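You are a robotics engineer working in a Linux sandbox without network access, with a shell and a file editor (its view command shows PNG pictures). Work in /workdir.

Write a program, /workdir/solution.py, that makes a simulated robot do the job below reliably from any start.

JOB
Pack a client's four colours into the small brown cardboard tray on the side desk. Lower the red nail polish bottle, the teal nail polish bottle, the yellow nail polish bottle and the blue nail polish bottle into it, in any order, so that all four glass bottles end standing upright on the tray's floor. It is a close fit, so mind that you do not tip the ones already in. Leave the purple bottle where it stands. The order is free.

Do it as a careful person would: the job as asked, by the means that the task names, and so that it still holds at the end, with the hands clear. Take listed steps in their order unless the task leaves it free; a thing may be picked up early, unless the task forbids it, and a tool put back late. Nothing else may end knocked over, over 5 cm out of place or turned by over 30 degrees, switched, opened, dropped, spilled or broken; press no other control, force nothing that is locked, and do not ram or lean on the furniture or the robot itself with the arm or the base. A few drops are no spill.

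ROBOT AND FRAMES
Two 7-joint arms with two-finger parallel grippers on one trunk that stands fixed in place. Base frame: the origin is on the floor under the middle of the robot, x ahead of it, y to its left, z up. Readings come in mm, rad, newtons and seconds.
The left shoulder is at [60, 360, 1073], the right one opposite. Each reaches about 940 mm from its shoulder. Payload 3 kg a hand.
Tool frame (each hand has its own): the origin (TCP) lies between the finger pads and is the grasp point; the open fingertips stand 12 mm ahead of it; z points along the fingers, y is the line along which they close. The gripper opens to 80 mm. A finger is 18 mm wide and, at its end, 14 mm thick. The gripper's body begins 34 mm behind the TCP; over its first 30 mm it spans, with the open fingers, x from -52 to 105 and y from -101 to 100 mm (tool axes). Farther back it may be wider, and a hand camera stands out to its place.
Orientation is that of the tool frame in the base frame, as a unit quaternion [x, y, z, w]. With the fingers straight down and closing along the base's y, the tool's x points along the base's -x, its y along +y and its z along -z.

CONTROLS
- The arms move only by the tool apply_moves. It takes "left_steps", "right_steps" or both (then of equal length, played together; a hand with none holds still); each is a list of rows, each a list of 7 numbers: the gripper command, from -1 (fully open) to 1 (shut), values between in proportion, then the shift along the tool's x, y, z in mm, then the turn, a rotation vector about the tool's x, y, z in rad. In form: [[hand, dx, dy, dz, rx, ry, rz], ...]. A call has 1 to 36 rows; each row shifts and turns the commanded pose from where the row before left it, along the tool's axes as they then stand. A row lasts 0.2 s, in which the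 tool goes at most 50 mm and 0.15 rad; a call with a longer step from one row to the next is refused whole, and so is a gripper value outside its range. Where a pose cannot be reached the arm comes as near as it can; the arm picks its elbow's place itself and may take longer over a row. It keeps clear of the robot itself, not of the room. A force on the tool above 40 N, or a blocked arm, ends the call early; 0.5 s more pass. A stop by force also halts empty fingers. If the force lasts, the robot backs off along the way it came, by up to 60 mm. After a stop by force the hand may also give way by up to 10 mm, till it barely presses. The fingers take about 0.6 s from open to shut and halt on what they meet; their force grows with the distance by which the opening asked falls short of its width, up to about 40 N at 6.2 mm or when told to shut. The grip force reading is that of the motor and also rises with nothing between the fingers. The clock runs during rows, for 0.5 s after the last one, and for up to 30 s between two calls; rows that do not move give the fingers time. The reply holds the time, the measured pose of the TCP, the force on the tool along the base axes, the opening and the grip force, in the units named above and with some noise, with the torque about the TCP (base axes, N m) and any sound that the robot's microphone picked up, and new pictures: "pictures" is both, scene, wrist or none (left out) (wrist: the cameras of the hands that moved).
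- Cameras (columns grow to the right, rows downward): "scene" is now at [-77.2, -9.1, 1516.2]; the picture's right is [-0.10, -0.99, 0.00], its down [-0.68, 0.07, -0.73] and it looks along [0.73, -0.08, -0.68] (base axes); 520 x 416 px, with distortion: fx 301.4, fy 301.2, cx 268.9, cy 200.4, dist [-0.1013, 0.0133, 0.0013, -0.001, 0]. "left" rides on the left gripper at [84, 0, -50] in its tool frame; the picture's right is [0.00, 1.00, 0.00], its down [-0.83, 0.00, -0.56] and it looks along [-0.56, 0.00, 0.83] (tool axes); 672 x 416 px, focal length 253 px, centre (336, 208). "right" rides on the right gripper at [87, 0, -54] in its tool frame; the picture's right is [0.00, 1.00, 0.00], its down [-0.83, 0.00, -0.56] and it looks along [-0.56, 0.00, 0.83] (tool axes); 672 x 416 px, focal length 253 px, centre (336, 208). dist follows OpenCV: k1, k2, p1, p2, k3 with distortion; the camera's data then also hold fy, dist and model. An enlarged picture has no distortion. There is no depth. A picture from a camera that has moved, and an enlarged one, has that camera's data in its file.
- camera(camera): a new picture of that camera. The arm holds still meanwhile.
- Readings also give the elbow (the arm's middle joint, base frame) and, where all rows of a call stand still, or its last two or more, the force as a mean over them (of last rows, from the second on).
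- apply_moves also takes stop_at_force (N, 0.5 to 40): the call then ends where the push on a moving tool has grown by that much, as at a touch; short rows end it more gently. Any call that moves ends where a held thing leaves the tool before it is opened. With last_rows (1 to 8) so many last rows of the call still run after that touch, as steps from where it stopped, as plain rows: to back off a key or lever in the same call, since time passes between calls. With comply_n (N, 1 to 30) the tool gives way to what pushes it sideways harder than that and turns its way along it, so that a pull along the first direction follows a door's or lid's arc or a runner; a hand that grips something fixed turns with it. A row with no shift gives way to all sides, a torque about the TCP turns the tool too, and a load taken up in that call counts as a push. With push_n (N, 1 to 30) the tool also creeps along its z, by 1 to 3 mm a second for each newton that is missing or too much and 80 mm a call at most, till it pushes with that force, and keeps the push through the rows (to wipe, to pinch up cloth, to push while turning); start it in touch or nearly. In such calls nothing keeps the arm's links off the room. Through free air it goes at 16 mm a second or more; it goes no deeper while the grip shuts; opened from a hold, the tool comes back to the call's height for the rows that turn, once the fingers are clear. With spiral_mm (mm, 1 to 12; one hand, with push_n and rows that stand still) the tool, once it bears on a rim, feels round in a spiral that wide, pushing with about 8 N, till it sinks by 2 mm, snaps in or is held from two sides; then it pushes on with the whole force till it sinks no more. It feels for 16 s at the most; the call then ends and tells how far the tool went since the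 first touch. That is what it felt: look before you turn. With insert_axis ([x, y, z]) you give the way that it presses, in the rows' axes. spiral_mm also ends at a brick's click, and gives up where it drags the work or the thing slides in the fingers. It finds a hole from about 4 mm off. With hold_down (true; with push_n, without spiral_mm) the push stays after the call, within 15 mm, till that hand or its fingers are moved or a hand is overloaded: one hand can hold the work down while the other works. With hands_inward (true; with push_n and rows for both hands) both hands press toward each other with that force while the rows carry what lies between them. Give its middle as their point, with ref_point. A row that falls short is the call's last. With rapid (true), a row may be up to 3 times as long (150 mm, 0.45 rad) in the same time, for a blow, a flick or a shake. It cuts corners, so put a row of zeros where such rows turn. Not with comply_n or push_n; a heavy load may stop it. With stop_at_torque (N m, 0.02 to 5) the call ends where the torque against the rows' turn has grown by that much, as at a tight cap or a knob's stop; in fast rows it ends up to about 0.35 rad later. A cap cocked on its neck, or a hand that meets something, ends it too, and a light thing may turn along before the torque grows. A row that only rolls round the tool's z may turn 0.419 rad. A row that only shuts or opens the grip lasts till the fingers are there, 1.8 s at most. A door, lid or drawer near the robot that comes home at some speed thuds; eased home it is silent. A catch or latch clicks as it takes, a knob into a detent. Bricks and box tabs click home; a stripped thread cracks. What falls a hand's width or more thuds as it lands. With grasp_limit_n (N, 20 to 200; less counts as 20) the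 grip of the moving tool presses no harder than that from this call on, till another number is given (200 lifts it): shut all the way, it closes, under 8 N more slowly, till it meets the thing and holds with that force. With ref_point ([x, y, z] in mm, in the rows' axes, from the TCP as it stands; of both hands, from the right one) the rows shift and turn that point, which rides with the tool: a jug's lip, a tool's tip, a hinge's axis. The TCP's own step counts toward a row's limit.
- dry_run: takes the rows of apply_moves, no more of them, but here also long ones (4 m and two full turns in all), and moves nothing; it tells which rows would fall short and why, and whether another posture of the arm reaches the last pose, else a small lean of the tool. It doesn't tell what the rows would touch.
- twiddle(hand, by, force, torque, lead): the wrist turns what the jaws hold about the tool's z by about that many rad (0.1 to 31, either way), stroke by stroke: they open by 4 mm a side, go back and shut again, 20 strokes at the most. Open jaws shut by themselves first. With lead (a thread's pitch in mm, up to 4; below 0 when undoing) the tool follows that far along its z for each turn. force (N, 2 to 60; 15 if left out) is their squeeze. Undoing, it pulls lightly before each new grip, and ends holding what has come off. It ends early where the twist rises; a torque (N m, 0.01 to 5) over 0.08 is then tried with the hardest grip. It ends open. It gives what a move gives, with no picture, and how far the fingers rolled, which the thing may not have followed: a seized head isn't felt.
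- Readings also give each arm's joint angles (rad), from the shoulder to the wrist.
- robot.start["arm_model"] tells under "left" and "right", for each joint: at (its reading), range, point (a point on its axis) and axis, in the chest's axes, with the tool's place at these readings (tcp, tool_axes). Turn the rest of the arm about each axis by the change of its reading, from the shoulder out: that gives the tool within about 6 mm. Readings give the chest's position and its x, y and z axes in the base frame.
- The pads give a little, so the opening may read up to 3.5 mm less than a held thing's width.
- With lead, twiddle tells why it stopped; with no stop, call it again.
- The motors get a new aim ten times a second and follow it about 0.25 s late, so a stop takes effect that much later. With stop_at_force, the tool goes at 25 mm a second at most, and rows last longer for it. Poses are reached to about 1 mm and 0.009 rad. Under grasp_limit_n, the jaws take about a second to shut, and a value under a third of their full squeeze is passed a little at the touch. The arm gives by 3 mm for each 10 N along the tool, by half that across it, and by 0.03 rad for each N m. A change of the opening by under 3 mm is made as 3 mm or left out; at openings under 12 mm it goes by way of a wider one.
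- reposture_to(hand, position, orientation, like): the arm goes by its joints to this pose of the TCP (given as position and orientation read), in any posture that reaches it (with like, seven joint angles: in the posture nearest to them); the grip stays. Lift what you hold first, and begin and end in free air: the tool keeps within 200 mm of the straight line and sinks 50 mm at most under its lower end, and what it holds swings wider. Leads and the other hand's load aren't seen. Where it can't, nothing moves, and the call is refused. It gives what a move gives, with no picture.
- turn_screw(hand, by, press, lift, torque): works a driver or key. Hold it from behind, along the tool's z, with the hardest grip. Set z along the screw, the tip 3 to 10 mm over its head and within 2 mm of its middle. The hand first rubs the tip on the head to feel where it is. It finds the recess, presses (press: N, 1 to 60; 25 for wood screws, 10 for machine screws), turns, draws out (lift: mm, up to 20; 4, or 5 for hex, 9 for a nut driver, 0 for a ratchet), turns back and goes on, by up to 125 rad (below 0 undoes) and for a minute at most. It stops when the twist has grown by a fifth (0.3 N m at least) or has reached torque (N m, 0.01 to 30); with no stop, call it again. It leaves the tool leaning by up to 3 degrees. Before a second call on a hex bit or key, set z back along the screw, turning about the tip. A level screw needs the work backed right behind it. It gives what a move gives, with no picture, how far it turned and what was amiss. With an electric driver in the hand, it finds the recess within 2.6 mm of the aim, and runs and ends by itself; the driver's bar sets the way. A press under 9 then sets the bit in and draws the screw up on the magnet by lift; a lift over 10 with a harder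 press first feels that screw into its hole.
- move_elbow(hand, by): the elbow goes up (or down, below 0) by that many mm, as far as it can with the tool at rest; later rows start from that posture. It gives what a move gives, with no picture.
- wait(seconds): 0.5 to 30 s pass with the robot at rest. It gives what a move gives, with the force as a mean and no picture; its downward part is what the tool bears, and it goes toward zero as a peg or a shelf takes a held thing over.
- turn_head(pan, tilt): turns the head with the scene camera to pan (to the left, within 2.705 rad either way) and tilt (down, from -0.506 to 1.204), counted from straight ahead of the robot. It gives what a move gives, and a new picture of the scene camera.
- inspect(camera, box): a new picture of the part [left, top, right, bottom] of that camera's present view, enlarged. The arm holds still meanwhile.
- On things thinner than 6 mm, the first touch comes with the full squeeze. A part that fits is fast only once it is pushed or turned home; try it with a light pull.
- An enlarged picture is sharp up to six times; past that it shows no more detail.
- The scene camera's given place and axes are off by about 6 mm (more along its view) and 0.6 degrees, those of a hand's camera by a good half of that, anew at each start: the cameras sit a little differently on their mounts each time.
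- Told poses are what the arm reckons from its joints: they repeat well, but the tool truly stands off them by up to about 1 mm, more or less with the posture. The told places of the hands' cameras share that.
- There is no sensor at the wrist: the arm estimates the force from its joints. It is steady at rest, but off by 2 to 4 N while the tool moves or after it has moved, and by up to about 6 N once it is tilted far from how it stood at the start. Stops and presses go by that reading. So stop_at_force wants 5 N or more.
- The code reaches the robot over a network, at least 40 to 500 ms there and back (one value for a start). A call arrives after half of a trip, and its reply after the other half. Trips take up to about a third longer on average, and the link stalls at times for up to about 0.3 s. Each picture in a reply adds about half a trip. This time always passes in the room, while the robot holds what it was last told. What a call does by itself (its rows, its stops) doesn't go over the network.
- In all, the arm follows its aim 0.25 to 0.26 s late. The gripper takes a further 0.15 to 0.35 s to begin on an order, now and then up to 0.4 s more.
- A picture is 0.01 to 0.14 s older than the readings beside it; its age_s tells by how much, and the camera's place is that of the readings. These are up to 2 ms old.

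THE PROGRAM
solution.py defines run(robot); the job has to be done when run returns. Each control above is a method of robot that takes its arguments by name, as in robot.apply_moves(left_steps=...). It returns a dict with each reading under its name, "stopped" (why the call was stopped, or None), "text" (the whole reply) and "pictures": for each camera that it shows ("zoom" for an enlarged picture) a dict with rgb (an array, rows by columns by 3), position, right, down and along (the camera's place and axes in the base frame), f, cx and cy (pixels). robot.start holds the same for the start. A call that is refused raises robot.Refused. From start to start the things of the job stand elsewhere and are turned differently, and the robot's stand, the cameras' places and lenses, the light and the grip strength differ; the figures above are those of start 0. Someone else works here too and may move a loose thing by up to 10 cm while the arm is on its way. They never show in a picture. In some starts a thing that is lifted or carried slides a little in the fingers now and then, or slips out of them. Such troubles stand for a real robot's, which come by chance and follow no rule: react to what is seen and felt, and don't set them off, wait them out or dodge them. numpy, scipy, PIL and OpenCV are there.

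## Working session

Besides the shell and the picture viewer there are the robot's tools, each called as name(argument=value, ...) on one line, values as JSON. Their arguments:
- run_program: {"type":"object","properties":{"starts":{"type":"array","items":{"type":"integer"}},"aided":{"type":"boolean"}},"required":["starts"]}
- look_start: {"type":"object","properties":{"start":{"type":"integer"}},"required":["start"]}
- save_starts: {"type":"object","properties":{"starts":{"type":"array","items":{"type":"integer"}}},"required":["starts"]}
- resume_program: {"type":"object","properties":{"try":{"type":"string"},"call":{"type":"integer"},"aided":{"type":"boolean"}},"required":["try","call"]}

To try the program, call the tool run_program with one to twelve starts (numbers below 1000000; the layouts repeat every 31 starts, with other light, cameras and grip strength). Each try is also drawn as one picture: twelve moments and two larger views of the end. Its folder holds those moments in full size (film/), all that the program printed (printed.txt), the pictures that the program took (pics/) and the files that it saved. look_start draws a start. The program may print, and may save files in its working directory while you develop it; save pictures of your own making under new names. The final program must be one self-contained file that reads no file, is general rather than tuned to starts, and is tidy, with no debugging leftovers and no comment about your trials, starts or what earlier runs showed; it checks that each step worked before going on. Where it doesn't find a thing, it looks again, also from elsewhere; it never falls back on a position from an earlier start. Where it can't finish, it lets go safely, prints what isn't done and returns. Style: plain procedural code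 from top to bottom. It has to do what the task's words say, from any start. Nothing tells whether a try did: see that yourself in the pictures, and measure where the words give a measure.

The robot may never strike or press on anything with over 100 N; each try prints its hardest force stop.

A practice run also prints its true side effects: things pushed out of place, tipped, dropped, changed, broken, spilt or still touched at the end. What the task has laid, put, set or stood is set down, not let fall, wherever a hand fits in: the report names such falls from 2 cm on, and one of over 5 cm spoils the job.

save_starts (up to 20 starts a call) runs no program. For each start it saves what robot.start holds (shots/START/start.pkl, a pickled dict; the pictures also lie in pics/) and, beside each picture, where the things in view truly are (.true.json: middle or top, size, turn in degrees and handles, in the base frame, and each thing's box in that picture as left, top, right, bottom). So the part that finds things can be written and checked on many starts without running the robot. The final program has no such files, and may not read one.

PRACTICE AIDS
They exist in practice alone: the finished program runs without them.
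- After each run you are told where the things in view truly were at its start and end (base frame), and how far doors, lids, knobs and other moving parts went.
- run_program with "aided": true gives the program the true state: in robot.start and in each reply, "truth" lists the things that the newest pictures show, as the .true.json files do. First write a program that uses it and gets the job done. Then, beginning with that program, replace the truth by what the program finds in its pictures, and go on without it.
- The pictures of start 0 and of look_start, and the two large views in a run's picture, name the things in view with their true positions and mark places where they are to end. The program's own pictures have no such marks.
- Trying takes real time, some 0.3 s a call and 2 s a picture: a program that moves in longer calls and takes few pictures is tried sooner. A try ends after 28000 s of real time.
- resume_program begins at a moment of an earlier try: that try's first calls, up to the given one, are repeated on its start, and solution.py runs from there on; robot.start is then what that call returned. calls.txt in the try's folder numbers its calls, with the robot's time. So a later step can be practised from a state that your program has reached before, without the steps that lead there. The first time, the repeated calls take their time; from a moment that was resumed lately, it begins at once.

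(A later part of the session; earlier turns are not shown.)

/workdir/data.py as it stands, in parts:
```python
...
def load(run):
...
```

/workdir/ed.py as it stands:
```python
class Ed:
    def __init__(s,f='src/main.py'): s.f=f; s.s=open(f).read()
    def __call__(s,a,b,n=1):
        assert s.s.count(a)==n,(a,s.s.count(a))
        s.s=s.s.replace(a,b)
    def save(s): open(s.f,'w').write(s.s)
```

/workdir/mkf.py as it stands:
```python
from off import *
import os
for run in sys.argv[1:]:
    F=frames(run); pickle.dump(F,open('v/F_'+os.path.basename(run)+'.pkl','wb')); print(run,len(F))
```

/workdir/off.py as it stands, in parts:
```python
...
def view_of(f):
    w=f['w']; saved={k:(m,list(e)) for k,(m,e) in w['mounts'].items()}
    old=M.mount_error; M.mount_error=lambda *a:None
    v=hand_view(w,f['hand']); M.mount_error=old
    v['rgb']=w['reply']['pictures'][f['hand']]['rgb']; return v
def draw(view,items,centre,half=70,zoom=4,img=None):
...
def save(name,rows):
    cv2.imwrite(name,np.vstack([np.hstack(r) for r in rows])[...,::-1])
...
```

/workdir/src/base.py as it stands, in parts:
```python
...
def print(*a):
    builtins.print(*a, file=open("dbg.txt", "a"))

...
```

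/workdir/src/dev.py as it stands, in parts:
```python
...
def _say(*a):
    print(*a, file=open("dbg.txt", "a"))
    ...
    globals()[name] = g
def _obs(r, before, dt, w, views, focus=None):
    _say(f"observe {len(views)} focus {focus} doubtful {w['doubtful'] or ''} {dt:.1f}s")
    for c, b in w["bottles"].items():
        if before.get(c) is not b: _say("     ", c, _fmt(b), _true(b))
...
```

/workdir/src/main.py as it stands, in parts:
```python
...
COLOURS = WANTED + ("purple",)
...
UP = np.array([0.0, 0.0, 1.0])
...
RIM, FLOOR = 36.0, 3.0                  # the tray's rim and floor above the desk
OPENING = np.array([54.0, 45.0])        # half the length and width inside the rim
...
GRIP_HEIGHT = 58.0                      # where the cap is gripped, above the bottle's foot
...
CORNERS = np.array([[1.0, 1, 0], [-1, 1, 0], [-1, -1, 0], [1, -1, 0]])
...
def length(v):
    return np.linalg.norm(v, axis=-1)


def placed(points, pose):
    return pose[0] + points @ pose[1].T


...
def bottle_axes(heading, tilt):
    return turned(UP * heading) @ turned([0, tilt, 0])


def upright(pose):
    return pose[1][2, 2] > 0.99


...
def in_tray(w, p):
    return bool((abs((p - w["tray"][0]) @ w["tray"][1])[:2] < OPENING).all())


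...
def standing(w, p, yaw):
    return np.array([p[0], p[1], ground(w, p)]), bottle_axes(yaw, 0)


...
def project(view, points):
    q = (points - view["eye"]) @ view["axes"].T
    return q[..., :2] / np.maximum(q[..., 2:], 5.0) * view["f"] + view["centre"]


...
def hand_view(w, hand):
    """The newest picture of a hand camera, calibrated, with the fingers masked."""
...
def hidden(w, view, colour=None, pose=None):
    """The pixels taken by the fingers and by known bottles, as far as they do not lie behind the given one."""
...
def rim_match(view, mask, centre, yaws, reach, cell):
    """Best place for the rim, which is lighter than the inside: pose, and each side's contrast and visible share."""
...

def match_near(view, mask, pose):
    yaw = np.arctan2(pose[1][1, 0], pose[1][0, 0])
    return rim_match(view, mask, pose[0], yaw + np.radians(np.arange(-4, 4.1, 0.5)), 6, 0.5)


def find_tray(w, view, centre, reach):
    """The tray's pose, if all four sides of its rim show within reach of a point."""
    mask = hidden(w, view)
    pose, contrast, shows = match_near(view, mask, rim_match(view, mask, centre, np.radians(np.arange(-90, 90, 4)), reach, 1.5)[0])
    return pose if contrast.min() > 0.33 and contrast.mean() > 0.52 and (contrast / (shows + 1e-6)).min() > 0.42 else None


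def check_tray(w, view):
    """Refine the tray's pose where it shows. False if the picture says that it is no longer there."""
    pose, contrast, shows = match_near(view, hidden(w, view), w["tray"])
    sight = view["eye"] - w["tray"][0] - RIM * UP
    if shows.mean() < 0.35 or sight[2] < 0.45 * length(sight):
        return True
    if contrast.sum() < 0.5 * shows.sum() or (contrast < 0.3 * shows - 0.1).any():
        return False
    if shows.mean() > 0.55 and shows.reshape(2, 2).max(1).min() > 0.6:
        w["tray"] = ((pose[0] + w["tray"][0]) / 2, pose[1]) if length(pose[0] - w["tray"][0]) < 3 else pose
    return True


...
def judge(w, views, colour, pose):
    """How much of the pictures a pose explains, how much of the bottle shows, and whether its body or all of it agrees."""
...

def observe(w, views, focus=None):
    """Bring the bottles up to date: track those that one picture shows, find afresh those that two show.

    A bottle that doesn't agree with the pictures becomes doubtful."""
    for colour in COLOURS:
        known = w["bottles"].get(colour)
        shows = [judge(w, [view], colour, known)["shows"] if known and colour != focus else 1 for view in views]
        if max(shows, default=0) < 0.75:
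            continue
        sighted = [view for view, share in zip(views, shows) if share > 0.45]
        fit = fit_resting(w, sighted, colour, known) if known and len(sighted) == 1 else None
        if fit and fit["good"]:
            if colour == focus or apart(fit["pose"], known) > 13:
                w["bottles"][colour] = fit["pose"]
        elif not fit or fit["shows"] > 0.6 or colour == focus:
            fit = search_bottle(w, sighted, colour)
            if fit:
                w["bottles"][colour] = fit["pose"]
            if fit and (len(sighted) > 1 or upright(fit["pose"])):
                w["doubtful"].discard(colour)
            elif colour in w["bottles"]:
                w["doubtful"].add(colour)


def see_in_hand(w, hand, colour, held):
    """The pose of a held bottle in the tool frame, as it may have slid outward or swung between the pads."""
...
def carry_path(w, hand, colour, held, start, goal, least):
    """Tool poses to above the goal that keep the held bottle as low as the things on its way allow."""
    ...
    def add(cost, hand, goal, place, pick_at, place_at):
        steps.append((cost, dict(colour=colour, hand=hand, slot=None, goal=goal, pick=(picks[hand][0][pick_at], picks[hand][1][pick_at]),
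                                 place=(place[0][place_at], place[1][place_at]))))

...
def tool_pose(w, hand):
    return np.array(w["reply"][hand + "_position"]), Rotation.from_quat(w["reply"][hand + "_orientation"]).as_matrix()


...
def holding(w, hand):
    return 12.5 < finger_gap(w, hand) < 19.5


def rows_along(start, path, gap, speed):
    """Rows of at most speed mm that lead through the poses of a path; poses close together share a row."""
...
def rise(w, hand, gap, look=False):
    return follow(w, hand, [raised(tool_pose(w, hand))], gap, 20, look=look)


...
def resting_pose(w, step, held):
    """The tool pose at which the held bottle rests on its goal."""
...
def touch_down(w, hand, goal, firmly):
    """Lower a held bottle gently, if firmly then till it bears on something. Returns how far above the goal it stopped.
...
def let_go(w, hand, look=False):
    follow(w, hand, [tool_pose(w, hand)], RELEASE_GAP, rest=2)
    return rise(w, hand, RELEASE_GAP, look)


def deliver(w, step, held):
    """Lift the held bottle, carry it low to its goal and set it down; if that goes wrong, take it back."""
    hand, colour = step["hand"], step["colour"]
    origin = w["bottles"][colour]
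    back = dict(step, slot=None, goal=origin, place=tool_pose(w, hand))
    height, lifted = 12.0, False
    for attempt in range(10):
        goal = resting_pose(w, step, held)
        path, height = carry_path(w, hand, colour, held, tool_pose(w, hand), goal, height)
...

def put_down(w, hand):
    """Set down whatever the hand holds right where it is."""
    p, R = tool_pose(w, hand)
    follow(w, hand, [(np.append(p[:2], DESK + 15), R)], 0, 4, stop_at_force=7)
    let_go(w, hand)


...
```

View /workdir/runs/012_start1/film.png

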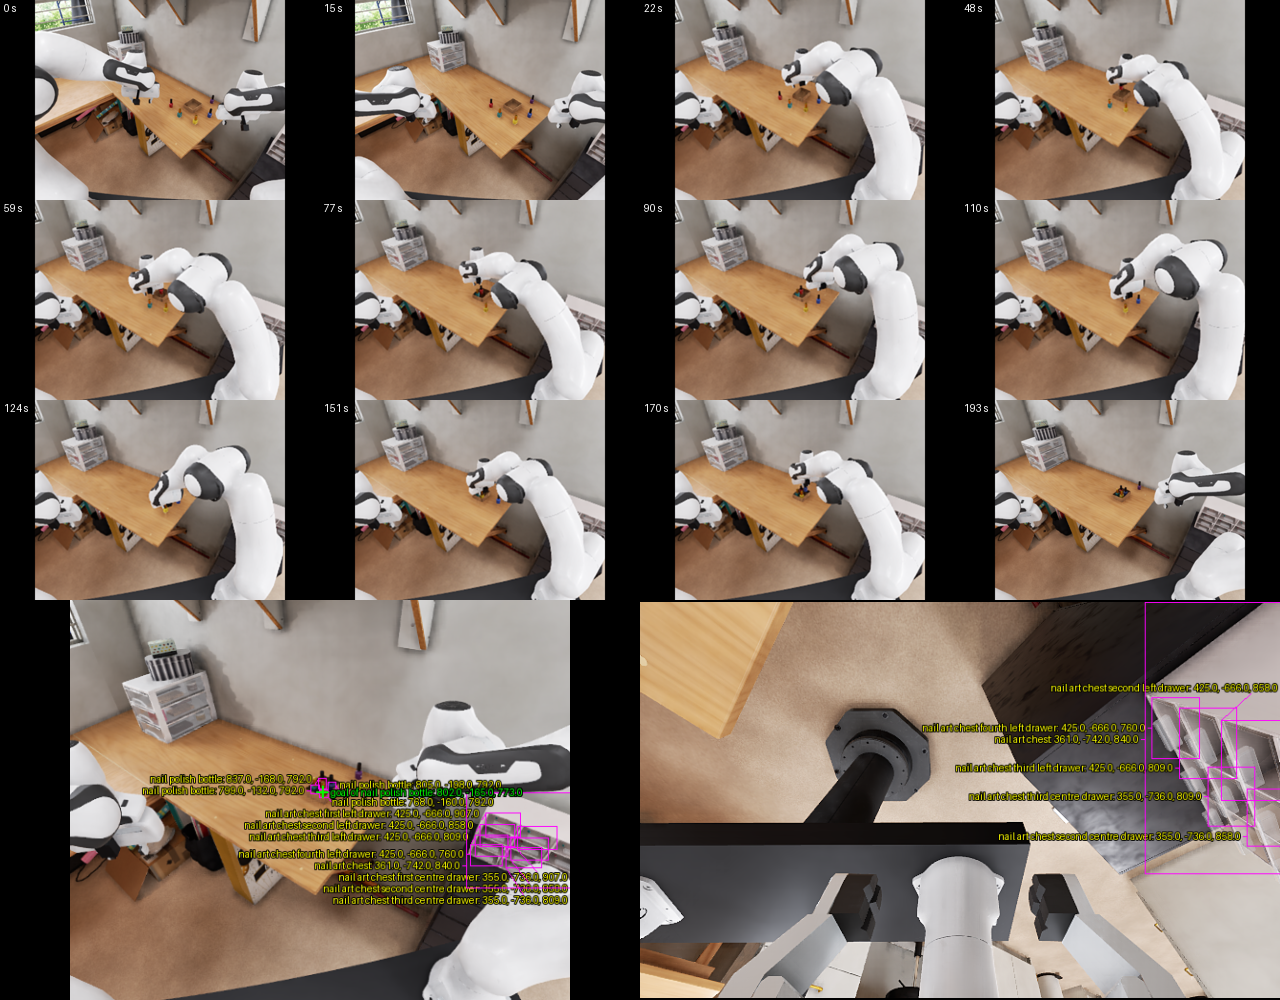

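```bash
cd /workdir; cat src/main.py src/dev.py > solution.py; cat > dl.sh <<'E'
#!/bin/bash
grep -v "^tray True\|   height\|dry every\|^observe" runs/$1/dbg.txt | sed 's/ el \[[^]]*\] F \[[^]]*\]//' | cut -c1-${3:-135} | sed -n "${2:-1,400}p"
E
chmod +x dl.sh
```

```text
(no output)
```

run_program(starts=[9,14,15,16], aided=true)

```text
start 9: the program ran to its end; ended at 139 s after 58 calls; force stops 0; side effects: none; picture: runs/013_start9/film.png
truly, at the start (base frame, mm): nail polish bottle middle [807.0, 142.0, 789.0], turned -45.0 degrees; trinket tray top [807.0, -27.0, 773.0], turned -47.0 degrees; nail polish bottle middle [701.0, 79.0, 789.0], turned -45.0 degrees; nail polish bottle middle [637.0, -27.0, 789.0], turned -45.0 degrees; nail polish bottle middle [708.0, -140.0, 789.0], turned -45.0 degrees; nail polish bottle cap middle [701.0, 79.0, 826.0], turned -45.0 degrees; nail polish bottle cap middle [637.0, -27.0, 826.0], turned -45.0 degrees; nail polish bottle cap middle [708.0, -140.0, 826.0], turned -45.0 degrees; nail polish bottle cap middle [807.0, 142.0, 826.0], turned -45.0 degrees; star charm middle [567.0, -572.0, 896.0], turned -172.0 degrees; nail art chest first left drawer middle [566.0, -596.0, 907.0], slid to 0.0 (shut 0.0, open 92.0); nail art chest second left drawer middle [566.0, -596.0, 858.0], slid to 0.0 (shut 0.0, open 92.0); nail polish bottle cap middle [871.0, -190.0, 826.0], turned -45.0 degrees; trinket tray middle [807.0, -27.0, 788.0], turned -45.0 degrees; nail art chest third left drawer middle [566.0, -596.0, 809.0], slid to 0.0 (shut 0.0, open 92.0); nail polish bottle middle [871.0, -190.0, 789.0], turned -45.0 degrees
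truly, at the end (base frame, mm): nail polish bottle middle [806.0, 4.0, 792.0], turned -51.0 degrees; trinket tray top [807.0, -27.0, 773.0], turned -47.0 degrees; nail polish bottle middle [838.0, -32.0, 792.0], turned -50.0 degrees; nail polish bottle middle [772.0, -24.0, 792.0], turned -47.0 degrees; nail polish bottle middle [810.0, -61.0, 792.0], turned -41.0 degrees; nail art chest first left drawer middle [566.0, -596.0, 907.0], slid to 0.0 (shut 0.0, open 92.0); nail art chest second left drawer middle [566.0, -596.0, 858.0], slid to 0.0 (shut 0.0, open 92.0); nail art chest first centre drawer middle [496.0, -665.0, 907.0], slid to 0.0 (shut 0.0, open 92.0); nail art chest third left drawer middle [566.0, -596.0, 809.0], slid to 0.0 (shut 0.0, open 92.0); nail art chest second centre drawer middle [496.0, -665.0, 858.0], slid to 0.0 (shut 0.0, open 92.0); nail art chest middle [502.0, -672.0, 840.0], turned -135.0 degrees; nail art chest third centre drawer middle [496.0, -665.0, 809.0], slid to 0.0 (shut 0.0, open 92.0); nail art chest fourth left drawer middle [566.0, -596.0, 760.0], slid to -0.0 (shut 0.0, open 92.0); nail art chest first right drawer middle [426.0, -735.0, 907.0], slid to 0.0 (shut 0.0, open 92.0); nail art chest second right drawer middle [426.0, -735.0, 858.0], slid to 0.0 (shut 0.0, open 92.0); nail art chest fourth centre drawer middle [496.0, -665.0, 760.0], slid to -0.0 (shut 0.0, open 92.0)
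truly, parts that move: nail art chest first left drawer slides from 0 (shut) to 92 (open) mm: 0 at the start, 0 to 0 on the way, 0 at the end; nail art chest second left drawer slides from 0 (shut) to 92 (open) mm: 0 at the start, 0 to 0 on the way, 0 at the end; nail art chest third left drawer slides from 0 (shut) to 92 (open) mm: 0 at the start, 0 to 0 on the way, 0 at the end; nail art chest first centre drawer slides from 0 (shut) to 92 (open) mm: 0 at the start, 0 to 0 on the way, 0 at the end; nail art chest second centre drawer slides from 0 (shut) to 92 (open) mm: 0 at the start, 0 to 0 on the way, 0 at the end; nail art chest third centre drawer slides from 0 (shut) to 92 (open) mm: 0 at the start, 0 to 0 on the way, 0 at the end; nail art chest fourth left drawer slides from 0 (shut) to 92 (open) mm: -0 at the start, -0 to -0 on the way, -0 at the end; nail art chest first right drawer slides from 0 (shut) to 92 (open) mm: 0 at the start, 0 to 0 on the way, 0 at the end
All four bottles stand in the tray.

start 14: the program ran to its end; ended at 180 s after 67 calls; force stops 0; side effects: none; picture: runs/013_start14/film.png
truly, at the start (base frame, mm): nail polish bottle middle [798.0, 205.0, 789.0], turned -45.0 degrees; trinket tray top [798.0, 35.0, 773.0], turned -47.0 degrees; nail polish bottle middle [692.0, 141.0, 789.0], turned -45.0 degrees; nail polish bottle middle [629.0, 35.0, 789.0], turned -45.0 degrees; nail polish bottle middle [699.0, -78.0, 789.0], turned -45.0 degrees; nail polish bottle cap middle [629.0, 35.0, 826.0], turned -45.0 degrees; nail polish bottle cap middle [699.0, -78.0, 826.0], turned -45.0 degrees; nail polish bottle cap middle [692.0, 141.0, 826.0], turned -45.0 degrees; trinket tray middle [798.0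, 35.0, 788.0], turned -45.0 degrees; nail polish bottle cap middle [862.0, -128.0, 826.0], turned -45.0 degrees; nail polish bottle middle [862.0, -128.0, 789.0], turned -45.0 degrees; nail polish bottle cap middle [798.0, 205.0, 826.0], turned -45.0 degrees
truly, at the end (base frame, mm): nail polish bottle middle [834.0, 31.0, 792.0], turned -60.0 degrees; trinket tray top [799.0, 35.0, 773.0], turned -47.0 degrees; nail polish bottle middle [794.0, 68.0, 792.0], turned -66.0 degrees; nail polish bottle middle [764.0, 39.0, 792.0], turned -48.0 degrees; nail polish bottle middle [802.0, 2.0, 792.0], turned -40.0 degrees; nail art chest first left drawer middle [425.0, -666.0, 907.0], slid to 0.0 (shut 0.0, open 92.0); nail art chest second left drawer middle [425.0, -666.0, 858.0], slid to 0.0 (shut 0.0, open 92.0); nail art chest third left drawer middle [425.0, -666.0, 809.0], slid to 0.0 (shut 0.0, open 92.0); nail art chest first centre drawer middle [355.0, -736.0, 907.0], slid to 0.0 (shut 0.0, open 92.0); nail art chest fourth left drawer middle [425.0, -666.0, 760.0], slid to -0.0 (shut 0.0, open 92.0); nail art chest second centre drawer middle [355.0, -736.0, 858.0], slid to 0.0 (shut 0.0, open 92.0); nail art chest middle [361.0, -742.0, 840.0], turned -135.0 degrees; nail art chest third centre drawer middle [355.0, -736.0, 809.0], slid to 0.0 (shut 0.0, open 92.0)
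truly, parts that move: nail art chest first left drawer slides from 0 (shut) to 92 (open) mm: 0 at the start, 0 to 0 on the way, 0 at the end; nail art chest second left drawer slides from 0 (shut) to 92 (open) mm: 0 at the start, 0 to 0 on the way, 0 at the end; nail art chest third left drawer slides from 0 (shut) to 92 (open) mm: 0 at the start, 0 to 0 on the way, 0 at the end; nail art chest first centre drawer slides from 0 (shut) to 92 (open) mm: 0 at the start, 0 to 0 on the way, 0 at the end; nail art chest fourth left drawer slides from 0 (shut) to 92 (open) mm: -0 at the start, -0 to -0 on the way, -0 at the end; nail art chest second centre drawer slides from 0 (shut) to 92 (open) mm: 0 at the start, 0 to 0 on the way, 0 at the end; nail art chest third centre drawer slides from 0 (shut) to 92 (open) mm: 0 at the start, 0 to 0 on the way, 0 at the end
All four bottles stand in the tray.

start 15: the program ran to its end; ended at 252 s after 97 calls; force stops 0; side effects: none; picture: runs/013_start15/film.png
truly, at the start (base frame, mm): nail polish bottle middle [778.0, 28.0, 789.0], turned -45.0 degrees; trinket tray top [778.0, -141.0, 773.0], turned -47.0 degrees; nail polish bottle middle [672.0, -35.0, 789.0], turned -45.0 degrees; nail polish bottle middle [608.0, -141.0, 789.0], turned -45.0 degrees; nail polish bottle middle [679.0, -255.0, 789.0], turned -45.0 degrees; nail polish bottle cap middle [679.0, -255.0, 826.0], turned -45.0 degrees; nail polish bottle cap middle [608.0, -141.0, 826.0], turned -45.0 degrees; nail polish bottle cap middle [778.0, 28.0, 826.0], turned -45.0 degrees; nail polish bottle cap middle [672.0, -35.0, 826.0], turned -45.0 degrees; nail polish bottle cap middle [841.0, -304.0, 826.0], turned -45.0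 degrees; nail polish bottle middle [841.0, -304.0, 789.0], turned -45.0 degrees; trinket tray middle [778.0, -141.0, 788.0], turned -45.0 degrees; nail art chest first left drawer middle [460.0, -702.0, 907.0], slid to 0.0 (shut 0.0, open 92.0)
truly, at the end (base frame, mm): nail polish bottle middle [812.0, -146.0, 792.0], turned -60.0 degrees; trinket tray top [778.0, -141.0, 773.0], turned -47.0 degrees; nail polish bottle middle [775.0, -108.0, 792.0], turned -47.0 degrees; nail polish bottle middle [743.0, -137.0, 792.0], turned -42.0 degrees; nail polish bottle middle [778.0, -176.0, 792.0], turned 138.0 degrees; nail art chest first left drawer middle [460.0, -702.0, 907.0], slid to 0.0 (shut 0.0, open 92.0); nail art chest second left drawer middle [460.0, -702.0, 858.0], slid to 0.0 (shut 0.0, open 92.0); nail art chest third left drawer middle [460.0, -702.0, 809.0], slid to 0.0 (shut 0.0, open 92.0); nail art chest first centre drawer middle [390.0, -772.0, 907.0], slid to 0.0 (shut 0.0, open 92.0); nail art chest fourth left drawer middle [460.0, -702.0, 760.0], slid to -0.0 (shut 0.0, open 92.0); nail art chest second centre drawer middle [390.0, -772.0, 858.0], slid to 0.0 (shut 0.0, open 92.0); nail polish bottle cap middle [743.0, -137.0, 829.0], turned -42.0 degrees
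truly, parts that move: nail art chest first left drawer slides from 0 (shut) to 92 (open) mm: 0 at the start, 0 to 0 on the way, 0 at the end; nail art chest second left drawer slides from 0 (shut) to 92 (open) mm: 0 at the start, 0 to 0 on the way, 0 at the end; nail art chest third left drawer slides from 0 (shut) to 92 (open) mm: 0 at the start, 0 to 0 on the way, 0 at the end; nail art chest first centre drawer slides from 0 (shut) to 92 (open) mm: 0 at the start, 0 to 0 on the way, 0 at the end; nail art chest fourth left drawer slides from 0 (shut) to 92 (open) mm: -0 at the start, -0 to -0 on the way, -0 at the end; nail art chest second centre drawer slides from 0 (shut) to 92 (open) mm: 0 at the start, 0 to 0 on the way, 0 at the end
The blue bottle slipped out of the fingers.
All four bottles stand in the tray.

start 16: the program ran to its end; ended at 130 s after 59 calls; force stops 0; side effects: none; picture: runs/013_start16/film.png
truly, at the start (base frame, mm): nail polish bottle middle [781.0, 26.0, 789.0], turned -45.0 degrees; trinket tray top [781.0, -144.0, 773.0], turned -47.0 degrees; nail polish bottle middle [675.0, -38.0, 789.0], turned -45.0 degrees; nail polish bottle middle [611.0, -144.0, 789.0], turned -45.0 degrees; nail polish bottle middle [682.0, -257.0, 789.0], turned -45.0 degrees; nail polish bottle cap middle [682.0, -257.0, 826.0], turned -45.0 degrees; nail polish bottle cap middle [611.0, -144.0, 826.0], turned -45.0 degrees; nail polish bottle cap middle [675.0, -38.0, 826.0], turned -45.0 degrees; nail polish bottle cap middle [781.0, 26.0, 826.0], turned -45.0 degrees; nail art chest first left drawer middle [425.0, -666.0, 907.0], slid to 0.0 (shut 0.0, open 92.0); nail polish bottle cap middle [844.0, -307.0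, 826.0], turned -45.0 degrees; nail art chest second left drawer middle [425.0, -666.0, 858.0], slid to 0.0 (shut 0.0, open 92.0); trinket tray middle [781.0, -144.0, 788.0], turned -45.0 degrees; nail polish bottle middle [844.0, -307.0, 789.0], turned -45.0 degrees; nail art chest third left drawer middle [425.0, -666.0, 809.0], slid to 0.0 (shut 0.0, open 92.0); nail art chest fourth left drawer middle [425.0, -666.0, 760.0], slid to -0.0 (shut 0.0, open 92.0)
truly, at the end (base frame, mm): nail polish bottle middle [814.0, -147.0, 792.0], turned -60.0 degrees; trinket tray top [781.0, -144.0, 773.0], turned -47.0 degrees; nail polish bottle middle [777.0, -110.0, 792.0], turned -44.0 degrees; nail polish bottle middle [748.0, -140.0, 792.0], turned -30.0 degrees; nail polish bottle middle [785.0, -176.0, 792.0], turned -50.0 degrees; nail art chest first left drawer middle [425.0, -666.0, 907.0], slid to 0.0 (shut 0.0, open 92.0); nail art chest second left drawer middle [425.0, -666.0, 858.0], slid to 0.0 (shut 0.0, open 92.0); nail art chest third left drawer middle [425.0, -666.0, 809.0], slid to 0.0 (shut 0.0, open 92.0); nail art chest first centre drawer middle [355.0, -736.0, 907.0], slid to 0.0 (shut 0.0, open 92.0); nail art chest fourth left drawer middle [425.0, -666.0, 760.0], slid to -0.0 (shut 0.0, open 92.0); nail art chest second centre drawer middle [355.0, -736.0, 858.0], slid to 0.0 (shut 0.0, open 92.0); nail art chest middle [361.0, -742.0, 840.0], turned -135.0 degrees; nail art chest third centre drawer middle [355.0, -736.0, 809.0], slid to 0.0 (shut 0.0, open 92.0)
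truly, parts that move: nail art chest first left drawer slides from 0 (shut) to 92 (open) mm: 0 at the start, 0 to 0 on the way, 0 at the end; nail art chest second left drawer slides from 0 (shut) to 92 (open) mm: 0 at the start, 0 to 0 on the way, 0 at the end; nail art chest third left drawer slides from 0 (shut) to 92 (open) mm: 0 at the start, 0 to 0 on the way, 0 at the end; nail art chest fourth left drawer slides from 0 (shut) to 92 (open) mm: -0 at the start, -0 to -0 on the way, -0 at the end; nail art chest first centre drawer slides from 0 (shut) to 92 (open) mm: 0 at the start, 0 to 0 on the way, 0 at the end; nail art chest second centre drawer slides from 0 (shut) to 92 (open) mm: 0 at the start, 0 to 0 on the way, 0 at the end; nail art chest third centre drawer slides from 0 (shut) to 92 (open) mm: 0 at the start, 0 to 0 on the way, 0 at the end
All four bottles stand in the tray.
```

```bash
cd /workdir; n=$(./dl.sh 013_start15 | grep -n "held thing\|the he" | head -1 | cut -d: -f1); ./dl.sh 013_start15 "$n,$((n+62))" 150; echo; ./dl.sh 013_start14 | grep "PLAN\|SURV\|touch\|stopped"
```

```text
  #52 t=119.2 right rows 7 p [744.4, -202.3, 875.8] gap 0.0 stopped in row 4 (right hand): the held thing left the tool; the commanded pose is now the
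  #53 t=120.6 right rows 3 p [744.7, -202.2, 900.5] gap 0.0  
  #54 wait
  #55 t=124.2 right rows 3 p [689.7, -176.1, 920.4] gap 70.0  PIC
  #56 t=125.9 right rows 3 p [702.9, -245.6, 919.9] gap 70.0  PIC
      red [ 813.8 -143.9  792. ] tilt 0 head 0 | err [1.8 2.1 0. ] tilt 0 yaw -60.0
      teal [ 775.7 -106.6  792. ] tilt 0 head 41 | err [0.7 1.4 0. ] tilt 0 yaw -47.0
      yellow [ 744.  -136.5  792. ] tilt 0 head 41 | err [1.  0.5 0. ] tilt 0 yaw -42.0
      blue [ 699.6 -202.5  785. ] tilt 90 head 127 | err [ 0.6 -0.5  0. ] tilt 90 yaw -141.0
PLAN ('blue', 'left', None, '[ 698.1 -220.7  785. ] tilt 90 head 150', [(-15, 35), (10, 35)]) 2.7s
  #57 t=137.2 right rows 10 p [400.6, -360.8, 1014.1] gap 60.1  
  #59 t=141.8 left rows 18 p [675.7, -171.5, 912.4] gap 34.0  PIC
      blue [ 699.8 -202.5  785. ] tilt 90 head 128 | err [ 0.8 -0.5  0. ] tilt 90 yaw -141.0
  #60 t=143.9 left rows 4 p [676.2, -172.5, 837.0] gap 34.0  
  #61 t=146.8 left rows 11 p [676.2, -171.0, 791.4] gap 33.8  PIC
  #62 t=148.7 left rows 1 p [674.7, -171.8, 790.1] gap 15.7  
  #63 t=149.9 left rows 2 p [674.8, -171.6, 804.5] gap 15.7  PIC
in hand blue [ 699.8 -201.9  800.2] tilt 91 head 128 | err [0.8 1.1 1.2] tilt 90 yaw -144.0 grip at 58.2
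  #64 t=152.2 left rows 6 p [663.6, -203.2, 803.7] gap 15.7  PIC
in hand blue [ 698.3 -221.4  800. ] tilt 92 head 151 | err [1.3 0.6 1. ] tilt 91 yaw -122.0 grip at 58.0
  #65 t=154.0 left rows 4 p [663.2, -203.1, 791.8] gap 15.5  
touch 3.5
  #66 t=155.7 left rows 3 p [663.1, -203.0, 791.7] gap 25.6  
  #67 t=158.0 left rows 8 p [662.5, -202.3, 911.9] gap 25.6  PIC
  #68 t=163.0 left rows 18 p [400.6, 360.0, 1012.2] gap 59.6  
  #69 t=165.7 right rows 10 p [661.0, -205.5, 921.2] gap 70.0  PIC
  #70 t=167.6 right rows 3 p [672.5, -273.5, 919.8] gap 70.0  PIC
      yellow [ 743.9 -137.   792. ] tilt 0 head 42 | err [0.9 0.  0. ] tilt 0 yaw -42.0
      blue [ 697.5 -222.6  785. ] tilt 90 head 150 | err [0.5 0.4 0. ] tilt 90 yaw -120.0
PLAN ('blue', 'left', None, '[ 698.7 -220.9  789. ] tilt 0 head 0', [(13, 41), (212, 49)]) 3.1s
  #71 t=176.6 right rows 9 p [399.4, -360.9, 1010.8] gap 60.1  
  #73 t=181.3 left rows 19 p [664.2, -202.1, 903.2] gap 33.5  PIC
      blue [ 697.8 -222.1  785. ] tilt 90 head 150 | err [0.8 0.9 0. ] tilt 90 yaw -120.0
  #74 t=183.8 left rows 4 p [664.5, -202.7, 831.2] gap 33.5  
  #75 t=186.7 left rows 11 p [664.7, -202.3, 786.1] gap 33.7  PIC
  #76 t=188.6 left rows 1 p [664.1, -203.1, 785.9] gap 15.8  
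  #77 t=189.7 left rows 2 p [664.2, -202.3, 799.6] gap 15.8  PIC
in hand blue [ 697.5 -221.6  800.3] tilt 92 head 150 | err [0.5 0.4 1.3] tilt 91 yaw -122.0 grip at 57.5
  #78 t=197.1 left rows 31 p [699.6, -220.7, 839.3] gap 15.8  PIC
in hand blue [ 698.5 -220.6  801.3] tilt 3 head -10 | err [-0.5  1.4  2.3] tilt 0 yaw 153.0 grip at 57.0
  #79 t=198.7 left rows 3 p [698.2, -221.0, 830.5] gap 15.8  
touch 3.5
  #80 t=200.4 left rows 3 p [698.0, -221.3, 830.7] gap 25.9  
  #81 t=202.5 left rows 7 p [698.2, -221.8, 941.3] gap 25.9  PIC
  #82 t=210.0 left rows 30 p [401.6, 361.4, 1012.6] gap 59.9  
  #83 t=212.8 right rows 10 p [644.6, -195.8, 919.4] gap 70.0  PIC
  #84 t=214.6 right rows 3 p [657.2, -265.1, 919.3] gap 70.0  PIC
      yellow [ 744.2 -137.1  792. ] tilt 0 head 49 | err [ 1.2 -0.1  0. ] tilt 0 yaw -42.0
      blue [ 700.6 -222.8  789. ] tilt 0 head 0 | err [0.6 0.2 0. ] tilt 0 yaw 153.0
PLAN ('blue', 'right', 1, '[ 782.6 -173.8  792. ] tilt 0 head -45', [(2, 7), (9, 7)]) 0.1s
  #86 t=220.8 right rows 3 p [700.3, -222.2, 901.0] gap 34.0  PIC
      blue [ 700.4 -222.4  789. ] tilt 0 head 0 | err [0.4 0.6 0. ] tilt 0 yaw 153.0
  #87 t=222.7 right rows 2 p [700.3, -223.1, 873.2] gap 34.0  
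  #88 t=225.6 right rows 11 p [700.6, -221.7, 828.5] gap 34.0  PIC
  #89 t=227.4 right rows 1 p [700.2, -222.6, 827.3] gap 16.0  
  #90 t=229.0 right rows 4 p [700.3, -222.7, 874.6] gap 16.0  PIC
in hand blue [ 700.3 -222.7  836.3] tilt 0 head -0 | err [1.3 0.3 0.3] tilt 0 yaw 153.0 grip at 57.3
  #91 t=231.2 right rows 6 p [782.8, -173.7, 874.3] gap 15.8  PIC
in hand blue [ 781.3 -173.8  829. ] tilt 3 head -5 | err [5.3 1.2 5. ] tilt 3 yaw 138.0 grip at 64.3
  #92 t=234.2 right rows 8 p [784.9, -175.0, 843.1] gap 15.8 stopped in row 8 (right hand): the force on the tool changed by as much as was asked; the
touch 5.8
  #93 t=235.8 right rows 3 p [785.0, -175.0, 843.1] gap 25.9  
  #94 t=237.4 right rows 4 p [784.8, -175.2, 900.5] gap 25.9  PIC

SURVEY True [793.3  28.9 770. ] ['red', 'teal', 'yellow', 'blue', 'purple']
PLAN ('red', 'left', 0, '[826.3  25.3 792. ] tilt 0 head -44', [(2, 21), (-1, 21)]) 0.4s
SURVEY True [799.1  33.8 770. ] ['red', 'teal', 'yellow', 'blue', 'purple']
PLAN ('red', 'left', 0, '[832.   29.9 792. ] tilt 0 head -45', [(2, 21), (-2, 21)]) 0.4s
  #26 t=78.2 left rows 6 p [833.6, 29.9, 830.6] gap 16.2 stopped in row 6 (left hand): the force on the tool changed by as much as was 
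touch 0.4
PLAN ('teal', 'left', 2, '[795.   67.6 792. ] tilt 0 head -46', [(15, 7), (-4, 7)]) 0.2s
touch -0.6
PLAN ('blue', 'right', 1, '[803.2   1.1 792. ] tilt 0 head -45', [(4, 21), (1, 21)]) 0.1s
touch 0.9
PLAN ('yellow', 'right', 3, '[765.9  39.  792. ] tilt 0 head -46', [(16, 14), (15, 14)]) 0.1s
  #62 t=161.0 right rows 6 p [765.2, 39.0, 831.0] gap 16.2 stopped in row 6 (right hand): the force on the tool changed by as much as w
touch 1.2
PLAN None 0.0s
PLAN None 0.0s
```

```bash
cd /workdir; export OMP_NUM_THREADS=1; python mkf.py runs/013_start14 runs/013_start15 runs/013_start16 runs/013_start9; cut -c1-130 runs/013_start14/dbg.txt | sed -n 7,28p;  cat > t.py <<'E'
from off import *
rows=[]
F=pickle.load(open('v/F_013_start14.pkl','rb'))
row=[]
for f in F[:2]:
    v=view_of(f); w=f['w']
    for rough in (w['tray'][0]+[-8,-8,0],):
        t=find_tray(dict(w,bottles={}),v,rough,140); print(f['n'],t and t[0].round(1),w['tray'][0],[np.round(np.median(e,0),3) if e else None for m,e in w['mounts'].values()])
    img=v['rgb'].copy()
    for tr,col in ((t,(255,0,0)),(w['tray'],(0,255,0))):
        if tr: cv2.polylines(img,[project(v,placed(CORNERS*[*OPENING,0]+RIM*UP,tr)).round().astype(np.int32)],True,col,1)
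    row.append(img[40:370,130:560])
row.append(row[0]*0); rows.append([np.hstack(row)[:,:990]])
F=pickle.load(open('v/F_013_start15.pkl','rb')); row=[]
for f in F:
    if f['n']==90: w=f['w']; p,R=tool_pose(w,'right'); b=w['bottles']['blue']; held=((b[0]-p)@R,R.T@b[1])
    if f['n'] in (90,91):
        w=f['w']; b=w['bottles']['blue']; w2=dict(w,bottles=dict(w['bottles'])); v=view_of(f); p,R=tool_pose(w,'right')
        _,got=see_in_hand(w2,'right','blue',held); print(((b[0]-p)@R).round(1),(R.T@b[1])[:,2].round(3),got[0].round(1),got[1][:,2].round(3),judge(w,[v],'blue',b)['gain'],judge(w,[v],'blue',w2['bottles']['blue'])['gain'])
        row.append(draw(v,[('blue',w2['bottles']['blue'],(255,0,0)),('blue',b,(0,255,0))],b[0]+38*UP,55,3))
row.append(draw(v,[],b[0]+38*UP,55,3,v['maps']['blue']))
rows.append(row); save('v/a.png',rows)
E
python t.py
```

```text
runs/013_start14 27
runs/013_start15 44
runs/013_start16 24
runs/013_start9 24
observe 1 focus None doubtful  1.6s
      red [790.1 202.  789. ] tilt 0 head 0 | err [-7.9 -3.   0. ] tilt 0 yaw -45.0
      teal [685.6 139.  789. ] tilt 0 head -22 | err [-6.4 -2.   0. ] tilt 0 yaw -45.0
      yellow [623.2  34.1 789. ] tilt 0 head 47 | err [-5.8 -0.9  0. ] tilt 0 yaw -45.0
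      blue [693.1 -77.9 789. ] tilt 0 head 0 | err [-5.9  0.1  0. ] tilt 0 yaw -45.0
      purple [ 853.1 -126.6  789. ] tilt 0 head 0 | err [154.1 -48.6   0. ] tilt 0 yaw -45.0
  #7 t=25.4 left rows 14 p [754.8, 84.2, 929.2] gap 70.0 el [ 272  198 1262] F [0.5, -0.3, -1.3]  PIC
  #8 t=27.6 left rows 3 p [733.5, 18.3, 930.1] gap 70.0 el [ 258  175 1255] F [0.7, 0.0, -0.8]  PIC
observe 2 focus None doubtful  3.2s
      red [798.3 202.4 789. ] tilt 0 head 0 | err [ 0.3 -2.6  0. ] tilt 0 yaw -45.0
      blue [699.7 -79.1 789. ] tilt 0 head 0 | err [ 0.7 -1.1  0. ] tilt 0 yaw -45.0
SURVEY True [793.3  28.9 770. ] ['red', 'teal', 'yellow', 'blue', 'purple']
PLAN ('red', 'left', 0, '[826.3  25.3 792. ] tilt 0 head -44', [(2, 21), (-1, 21)]) 0.4s
  #9 dry every row is in reach
  #10 t=35.4 left rows 7 p [798.4, 202.7, 902.7] gap 34.0 el [ 299  227 1251] F [0.8, -1.0, -1.4]  PIC
tray False [793.3  28.9 770. ] -44.5
observe 1 focus red doubtful  0.2s
      red [798.7 203.1 789. ] tilt 0 head 0 | err [ 0.7 -1.9  0. ] tilt 0 yaw -45.0
      yellow [640.9  42.6 789. ] tilt 0 head 44 | err [11.9  7.6  0. ] tilt 0 yaw -45.0
  #11 t=39.7 left rows 13 p [399.8, 358.6, 1012.2] gap 60.1 el [ -37  498 1353] F [0.5, -0.9, -1.2]  
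  #12 turn_head
  #13 inspect
7 None [798.  35. 770.] [array([-2.372e+00, -2.795e+00,  4.975e+00, -2.000e-03,  1.000e-03,
       -2.000e-03]), array([-2.339e+00, -2.071e+00,  6.256e+00, -5.000e-03, -2.000e-03,
       -2.000e-03])]
8 [798.9  33.6 770. ] [798.  35. 770.] [array([-2.372e+00, -2.795e+00,  4.975e+00, -2.000e-03,  1.000e-03,
       -2.000e-03]), array([-2.339e+00, -2.071e+00,  6.256e+00, -5.000e-03, -2.000e-03,
       -2.000e-03])]
[-8.   0.1 57.1] [ 0.116  0.    -0.993] [-7.9  0.1 58.1] [ 0.111  0.    -0.994] 4911.655137201007 4970.731222785037
[-16.2   1.2  67.8] [ 0.175 -0.023 -0.984] [-11.3   0.   65. ] [ 0.156  0.    -0.988] 3825.9365411385047 3783.974847561395
```

View /workdir/v/a.png

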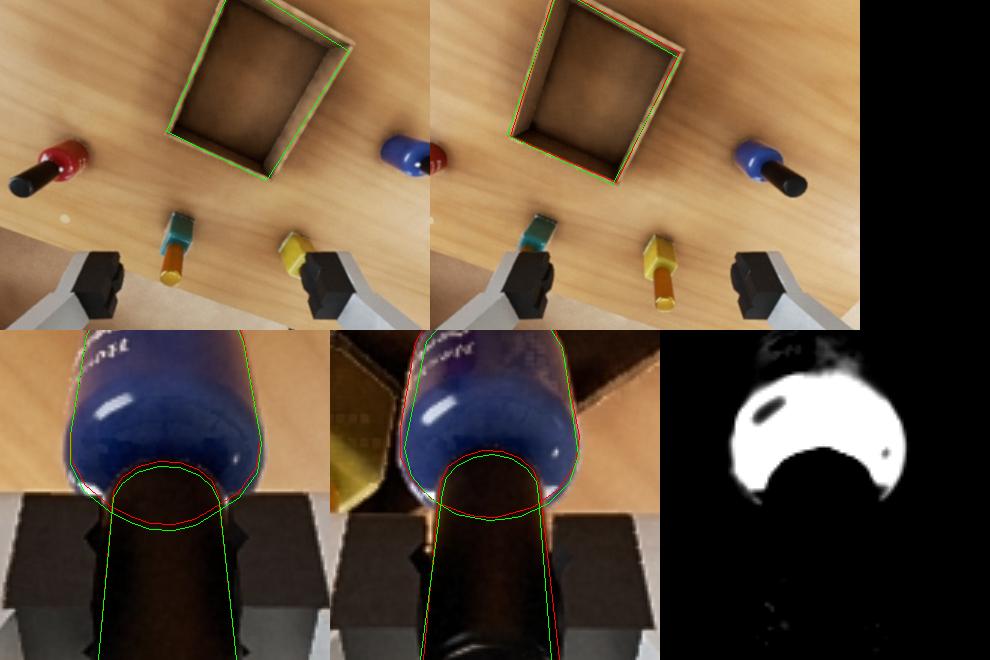

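```bash
cd /workdir; export OMP_NUM_THREADS=1; cat > ev6.py <<'E'
from off import *
from multiprocessing import Pool
def job(p):
    out=[]; rng=np.random.default_rng(1)
    for i,f in enumerate(pickle.load(open(p,'rb'))):
        w=f['w']; v=view_of(f); T=w['tray']
        if i<2:
            for k in range(3):
                t=find_tray(dict(w,bottles={}),v,T[0]+[*rng.normal(0,6,2),0],140)
                out.append(('find',f['run'],f['n'],t and round(length(t[0]-T[0]),1)))
        w2=dict(w,tray=(T[0]+[*rng.normal(0,.8,2),0],T[1])); t0=w2['tray']; ok=check_tray(w2,v)
        out.append(('check',f['run'],f['n'],ok,round(length(w2['tray'][0]-T[0]),1)))
        for d in (12,30,70):
            a=rng.uniform(0,7); sh=d*np.array([np.cos(a),np.sin(a),0])
            w2=dict(w,tray=(T[0]+sh,T[1]),bottles={c:(b[0]+sh*in_tray(w,b[0]),b[1]) for c,b in w['bottles'].items()})
            if holding(w,f['hand']) and length((tool_pose(w,f['hand'])[0]-T[0])[:2])<50: out.append(('moved',d,check_tray(w2,v),f['run'],f['n']))
    return out
if __name__=='__main__':
    R=sum(Pool(2).map(job,sorted(glob.glob('v/F_*.pkl'))),[])
    a=[r for r in R if r[0]=='find']; print(len(a),[r[1:] for r in a if r[3] is None or r[3]>2.5])
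    a=[r for r in R if r[0]=='check']; print(len(a),[r[1:] for r in a if not r[3] or r[4]>3])
    for d in (12,30,70): a=[r[2] for r in R if r[:2]==('moved',d)]; print(d,len(a),'missed',sum(a))
E
python ev6.py | sed 's/np.float64//g; s/runs\///g'
```

```text
144 [('005_start0', 0, None), ('005_start0', 0, None), ('005_start0', 0, None), ('005_start3', 0, None), ('005_start3', 0, None), ('005_start3', 0, None), ('005_start3', 3, None), ('005_start3', 3, None), ('005_start3', 3, None), ('006_start1', 0, None), ('006_start1', 0, None), ('006_start1', 0, None), ('006_start1', 3, None), ('006_start1', 3, None), ('006_start1', 3, None), ('006_start2', 0, None), ('006_start2', 0, None), ('006_start2', 0, None), ('006_start2', 3, None), ('006_start2', 3, None), ('006_start2', 3, None), ('006_start27', 0, None), ('006_start27', 0, None), ('006_start27', 0, None), ('006_start4', 0, None), ('006_start4', 0, None), ('006_start4', 0, None), ('006_start4', 3, None), ('006_start4', 3, None), ('006_start4', 3, None), ('006_start5', 0, None), ('006_start5', 0, None), ('006_start5', 0, None), ('006_start6', 0, None), ('006_start6', 0, None), ('006_start6', 0, None), ('006_start6', 3, None), ('006_start6', 3, None), ('006_start6', 3, None), ('006_start7', 0, None), ('006_start7', 0, None), ('006_start7', 0, None), ('006_start7', 3, None), ('006_start7', 3, None), ('006_start7', 3, None), ('006_start8', 0, None), ('006_start8', 0, None), ('006_start8', 0, None), ('006_start8', 3, None), ('006_start8', 3, None), ('006_start8', 3, None), ('012_start10', 7, None), ('012_start13', 8, None), ('012_start13', 8, (7.0)), ('012_start13', 9, None), ('013_start14', 7, None), ('013_start14', 7, None)]
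714 [('012_start10', 22, True, (3.3)), ('013_start16', 14, True, (3.2))]
12 84 missed 54
30 84 missed 1
70 84 missed 3
```

```bash
cd /workdir; export OMP_NUM_THREADS=1; python - <<'E'
from ed import Ed
rep=Ed()
rep('''def match_near(view, mask, pose):
    yaw = np.arctan2(pose[1][1, 0], pose[1][0, 0])
    return rim_match(view, mask, pose[0], yaw + np.radians(np.arange(-4, 4.1, 0.5)), 6, 0.5)''','''def match_near(view, mask, pose, reach):
    yaw = np.arctan2(pose[1][1, 0], pose[1][0, 0])
    return rim_match(view, mask, pose[0], yaw + np.radians(np.arange(-4, 4.1, 0.5)), reach, 0.5)''')
rep('''    pose, contrast, shows = match_near(view, mask, rim_match(view, mask, centre, np.radians(np.arange(-90, 90, 4)), reach, 1.5)[0])''',
'''    rough = rim_match(view, mask, centre, np.radians(np.arange(-90, 90, 4)), reach, 1.5)[0]
    pose, contrast, shows = match_near(view, mask, rough, 20)''')
rep('''    pose, contrast, shows = match_near(view, hidden(w, view), w["tray"])
    sight = view["eye"] - w["tray"][0] - RIM * UP
    if shows.mean() < 0.35 or sight[2] < 0.45 * length(sight):
        return True
    if contrast.sum() < 0.5 * shows.sum() or (contrast < 0.3 * shows - 0.1).any():
        return False
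''','''    mask, sight = hidden(w, view), view["eye"] - w["tray"][0] - RIM * UP
    pose, contrast, shows = match_near(view, mask, w["tray"], 6)
    if shows.mean() < 0.35 or sight[2] < 0.45 * length(sight):
        return True
    if (contrast.sum() < 0.5 * shows.sum() or (contrast < 0.3 * shows - 0.1).any()
            or match_near(view, mask, w["tray"], 25)[1].sum() > contrast.sum() + 0.35):
        return False
''')
rep.save()
rep=Ed('ev6.py')
rep("if i<2:","if i<2 and f['run']>'runs/009':")
rep("check_tray(w2,v),f['run']","check_tray(w2,v) and length(w2['tray'][0]-T[0])>4,f['run']")
rep.save()
E
time python ev6.py | sed 's/np.float64//g; s/runs\///g'
```

```text
84 []
714 [('012_start10', 22, True, (3.3)), ('013_start16', 14, True, (3.2))]
12 84 missed 14
30 84 missed 1
70 84 missed 1
real	1m57.693s
user	3m14.952s
sys	0m27.100s
```

```bash
cd /workdir; python - <<'E'
from ed import Ed
rep=Ed()
s=rep.s
a=s.index('def deliver('); b=s.index('def put_down(')
rep.s=s[:a]+'''def set_down(w, step, held):
    """Lower the held bottle onto its goal and let go there. False if it met something on the way, or slipped out."""
    hand, colour = step["hand"], step["colour"]
    p, R = resting_pose(w, step, held)
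    above = touch_down(w, hand, (p, R), upright(step["goal"]) and R[2, 2] < -0.8)
    if holding(w, hand) and above > 6:
        w["reply"] = {**w["reply"], **w["robot"].camera(camera=hand)}
        held = see_in_hand(w, hand, colour, held)[1]
        above = tool_pose(w, hand)[0][2] - resting_pose(w, step, held)[0][2]
    if not holding(w, hand) or above > 6:
        return False
    p, R = tool_pose(w, hand)
    foot, axes = p + R @ held[0], R @ held[1]
    w["bottles"][colour] = (standing(w, foot, np.arctan2(axes[1, 0], axes[0, 0])) if upright(step["goal"])
                            else (foot, bottle_axes(np.arctan2(axes[1, 2], axes[0, 2]), np.arccos(axes[2, 2]))))
    if let_go(w, hand, look=True):
        observe(w, [hand_view(w, hand)])
    if step["slot"] is None:
        w["doubtful"].add(colour)
    return True


def deliver(w, step, held):
    """Lift the held bottle, carry it low to its goal and set it down; if that goes wrong, take it back."""
    hand, colour = step["hand"], step["colour"]
    back = dict(step, slot=None, goal=w["bottles"][colour], place=tool_pose(w, hand))
    height, lifted = 12.0, False
    for attempt in range(10):
        if lifted and length((resting_pose(w, step, held)[0] - tool_pose(w, hand)[0])[:2]) < 4:
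            if set_down(w, step, held):
                return
            if step is back or not holding(w, hand):
                break
            w["lost"], lifted, step = True, False, back
        path, height = carry_path(w, hand, colour, held, tool_pose(w, hand), resting_pose(w, step, held), height)
        arrived = follow(w, hand, path if lifted else path[:1], 0, 22, look=True)
        if not holding(w, hand):
            break
        if arrived:
            view, held = see_in_hand(w, hand, colour, held)
            w["lost"] = w["lost"] or not check_tray(w, view)
            observe(w, [view], [other for other in COLOURS if other != colour])
        else:
            w["ruled out"].append((hand, *step["place"]))
        if not arrived or w["lost"] or attempt > 5 or -held[0] @ held[1][:, 2] > GRIP_HEIGHT + 16:
            step = back
        lifted = True
    if holding(w, hand):
        put_down(w, hand)
    else:
        print(f"The {colour} bottle slipped out of the fingers.")
        rise(w, hand, 0)
        w["reply"] = w["robot"].wait(seconds=1.5)
    w["bottles"][colour] = standing(w, tool_pose(w, hand)[0], 0)
    w["doubtful"].add(colour)


'''+s[b:]
rep('def observe(w, views, focus=None):','def observe(w, views, colours=COLOURS, focus=None):')
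rep('''    for colour in COLOURS:
        known = w["bottles"].get(colour)''','''    for colour in colours:
        known = w["bottles"].get(colour)''')
rep.save()
rep=Ed('src/dev.py')
rep('def _obs(r, before, dt, w, views, focus=None):','def _obs(r, before, dt, w, views, colours=None, focus=None):')
rep.save()
E
cat > src/hook_drop.py <<'E'
_follow = follow; _H = {"n": 0}
def follow(w, hand, path, gap, speed=40.0, rest=1, look=False, **options):
    if "rng" not in _H:
        _H["rng"] = np.random.default_rng(int(abs(w["tray"][0][1] if w["tray"] else sum(w["robot"].start["left_position"])) * 10) + SEED)
        _H["when"] = _H["rng"].integers(1, 5)
    if gap == 0 and speed == 22 and len(path) > 5 and in_tray(w, path[-1][0]):
        _H["n"] += 1
        if _H["n"] == _H["when"]:
            d = _H["rng"].uniform(*RANGE)
            k = max(1, sum(length(p - path[-1][0]) > d for p, _ in path))
            rows = rows_along(tool_pose(w, hand), path[:k], 0, 22) + [[0.3, 0, 0, 0, 0, 0, 0]] * 2
            rows[-3][0] = 0.3
            _say("FORCED DROP", _H["when"], round(d))
            w["reply"] = w["robot"].apply_moves(**{hand + "_steps": rows})
            return False
    return _follow(w, hand, path, gap, speed, rest, look, **options)
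E
cat > mk.sh <<'E'
#!/bin/bash
# mk.sh [hookfile "python settings"]
cd /workdir
if [ -z "$1" ]; then cat src/main.py src/dev.py > solution.py; else
(cat src/main.py; sed '/^#HOOK/,$d' src/dev.py; echo "$2"; cat src/$1.py; sed -n '/^#HOOK/,$p' src/dev.py) > solution.py; fi
python -m py_compile solution.py
E
chmod +x mk.sh; ./mk.sh hook_drop "SEED=0; RANGE=(5,60)"
```

```text
(no output)
```

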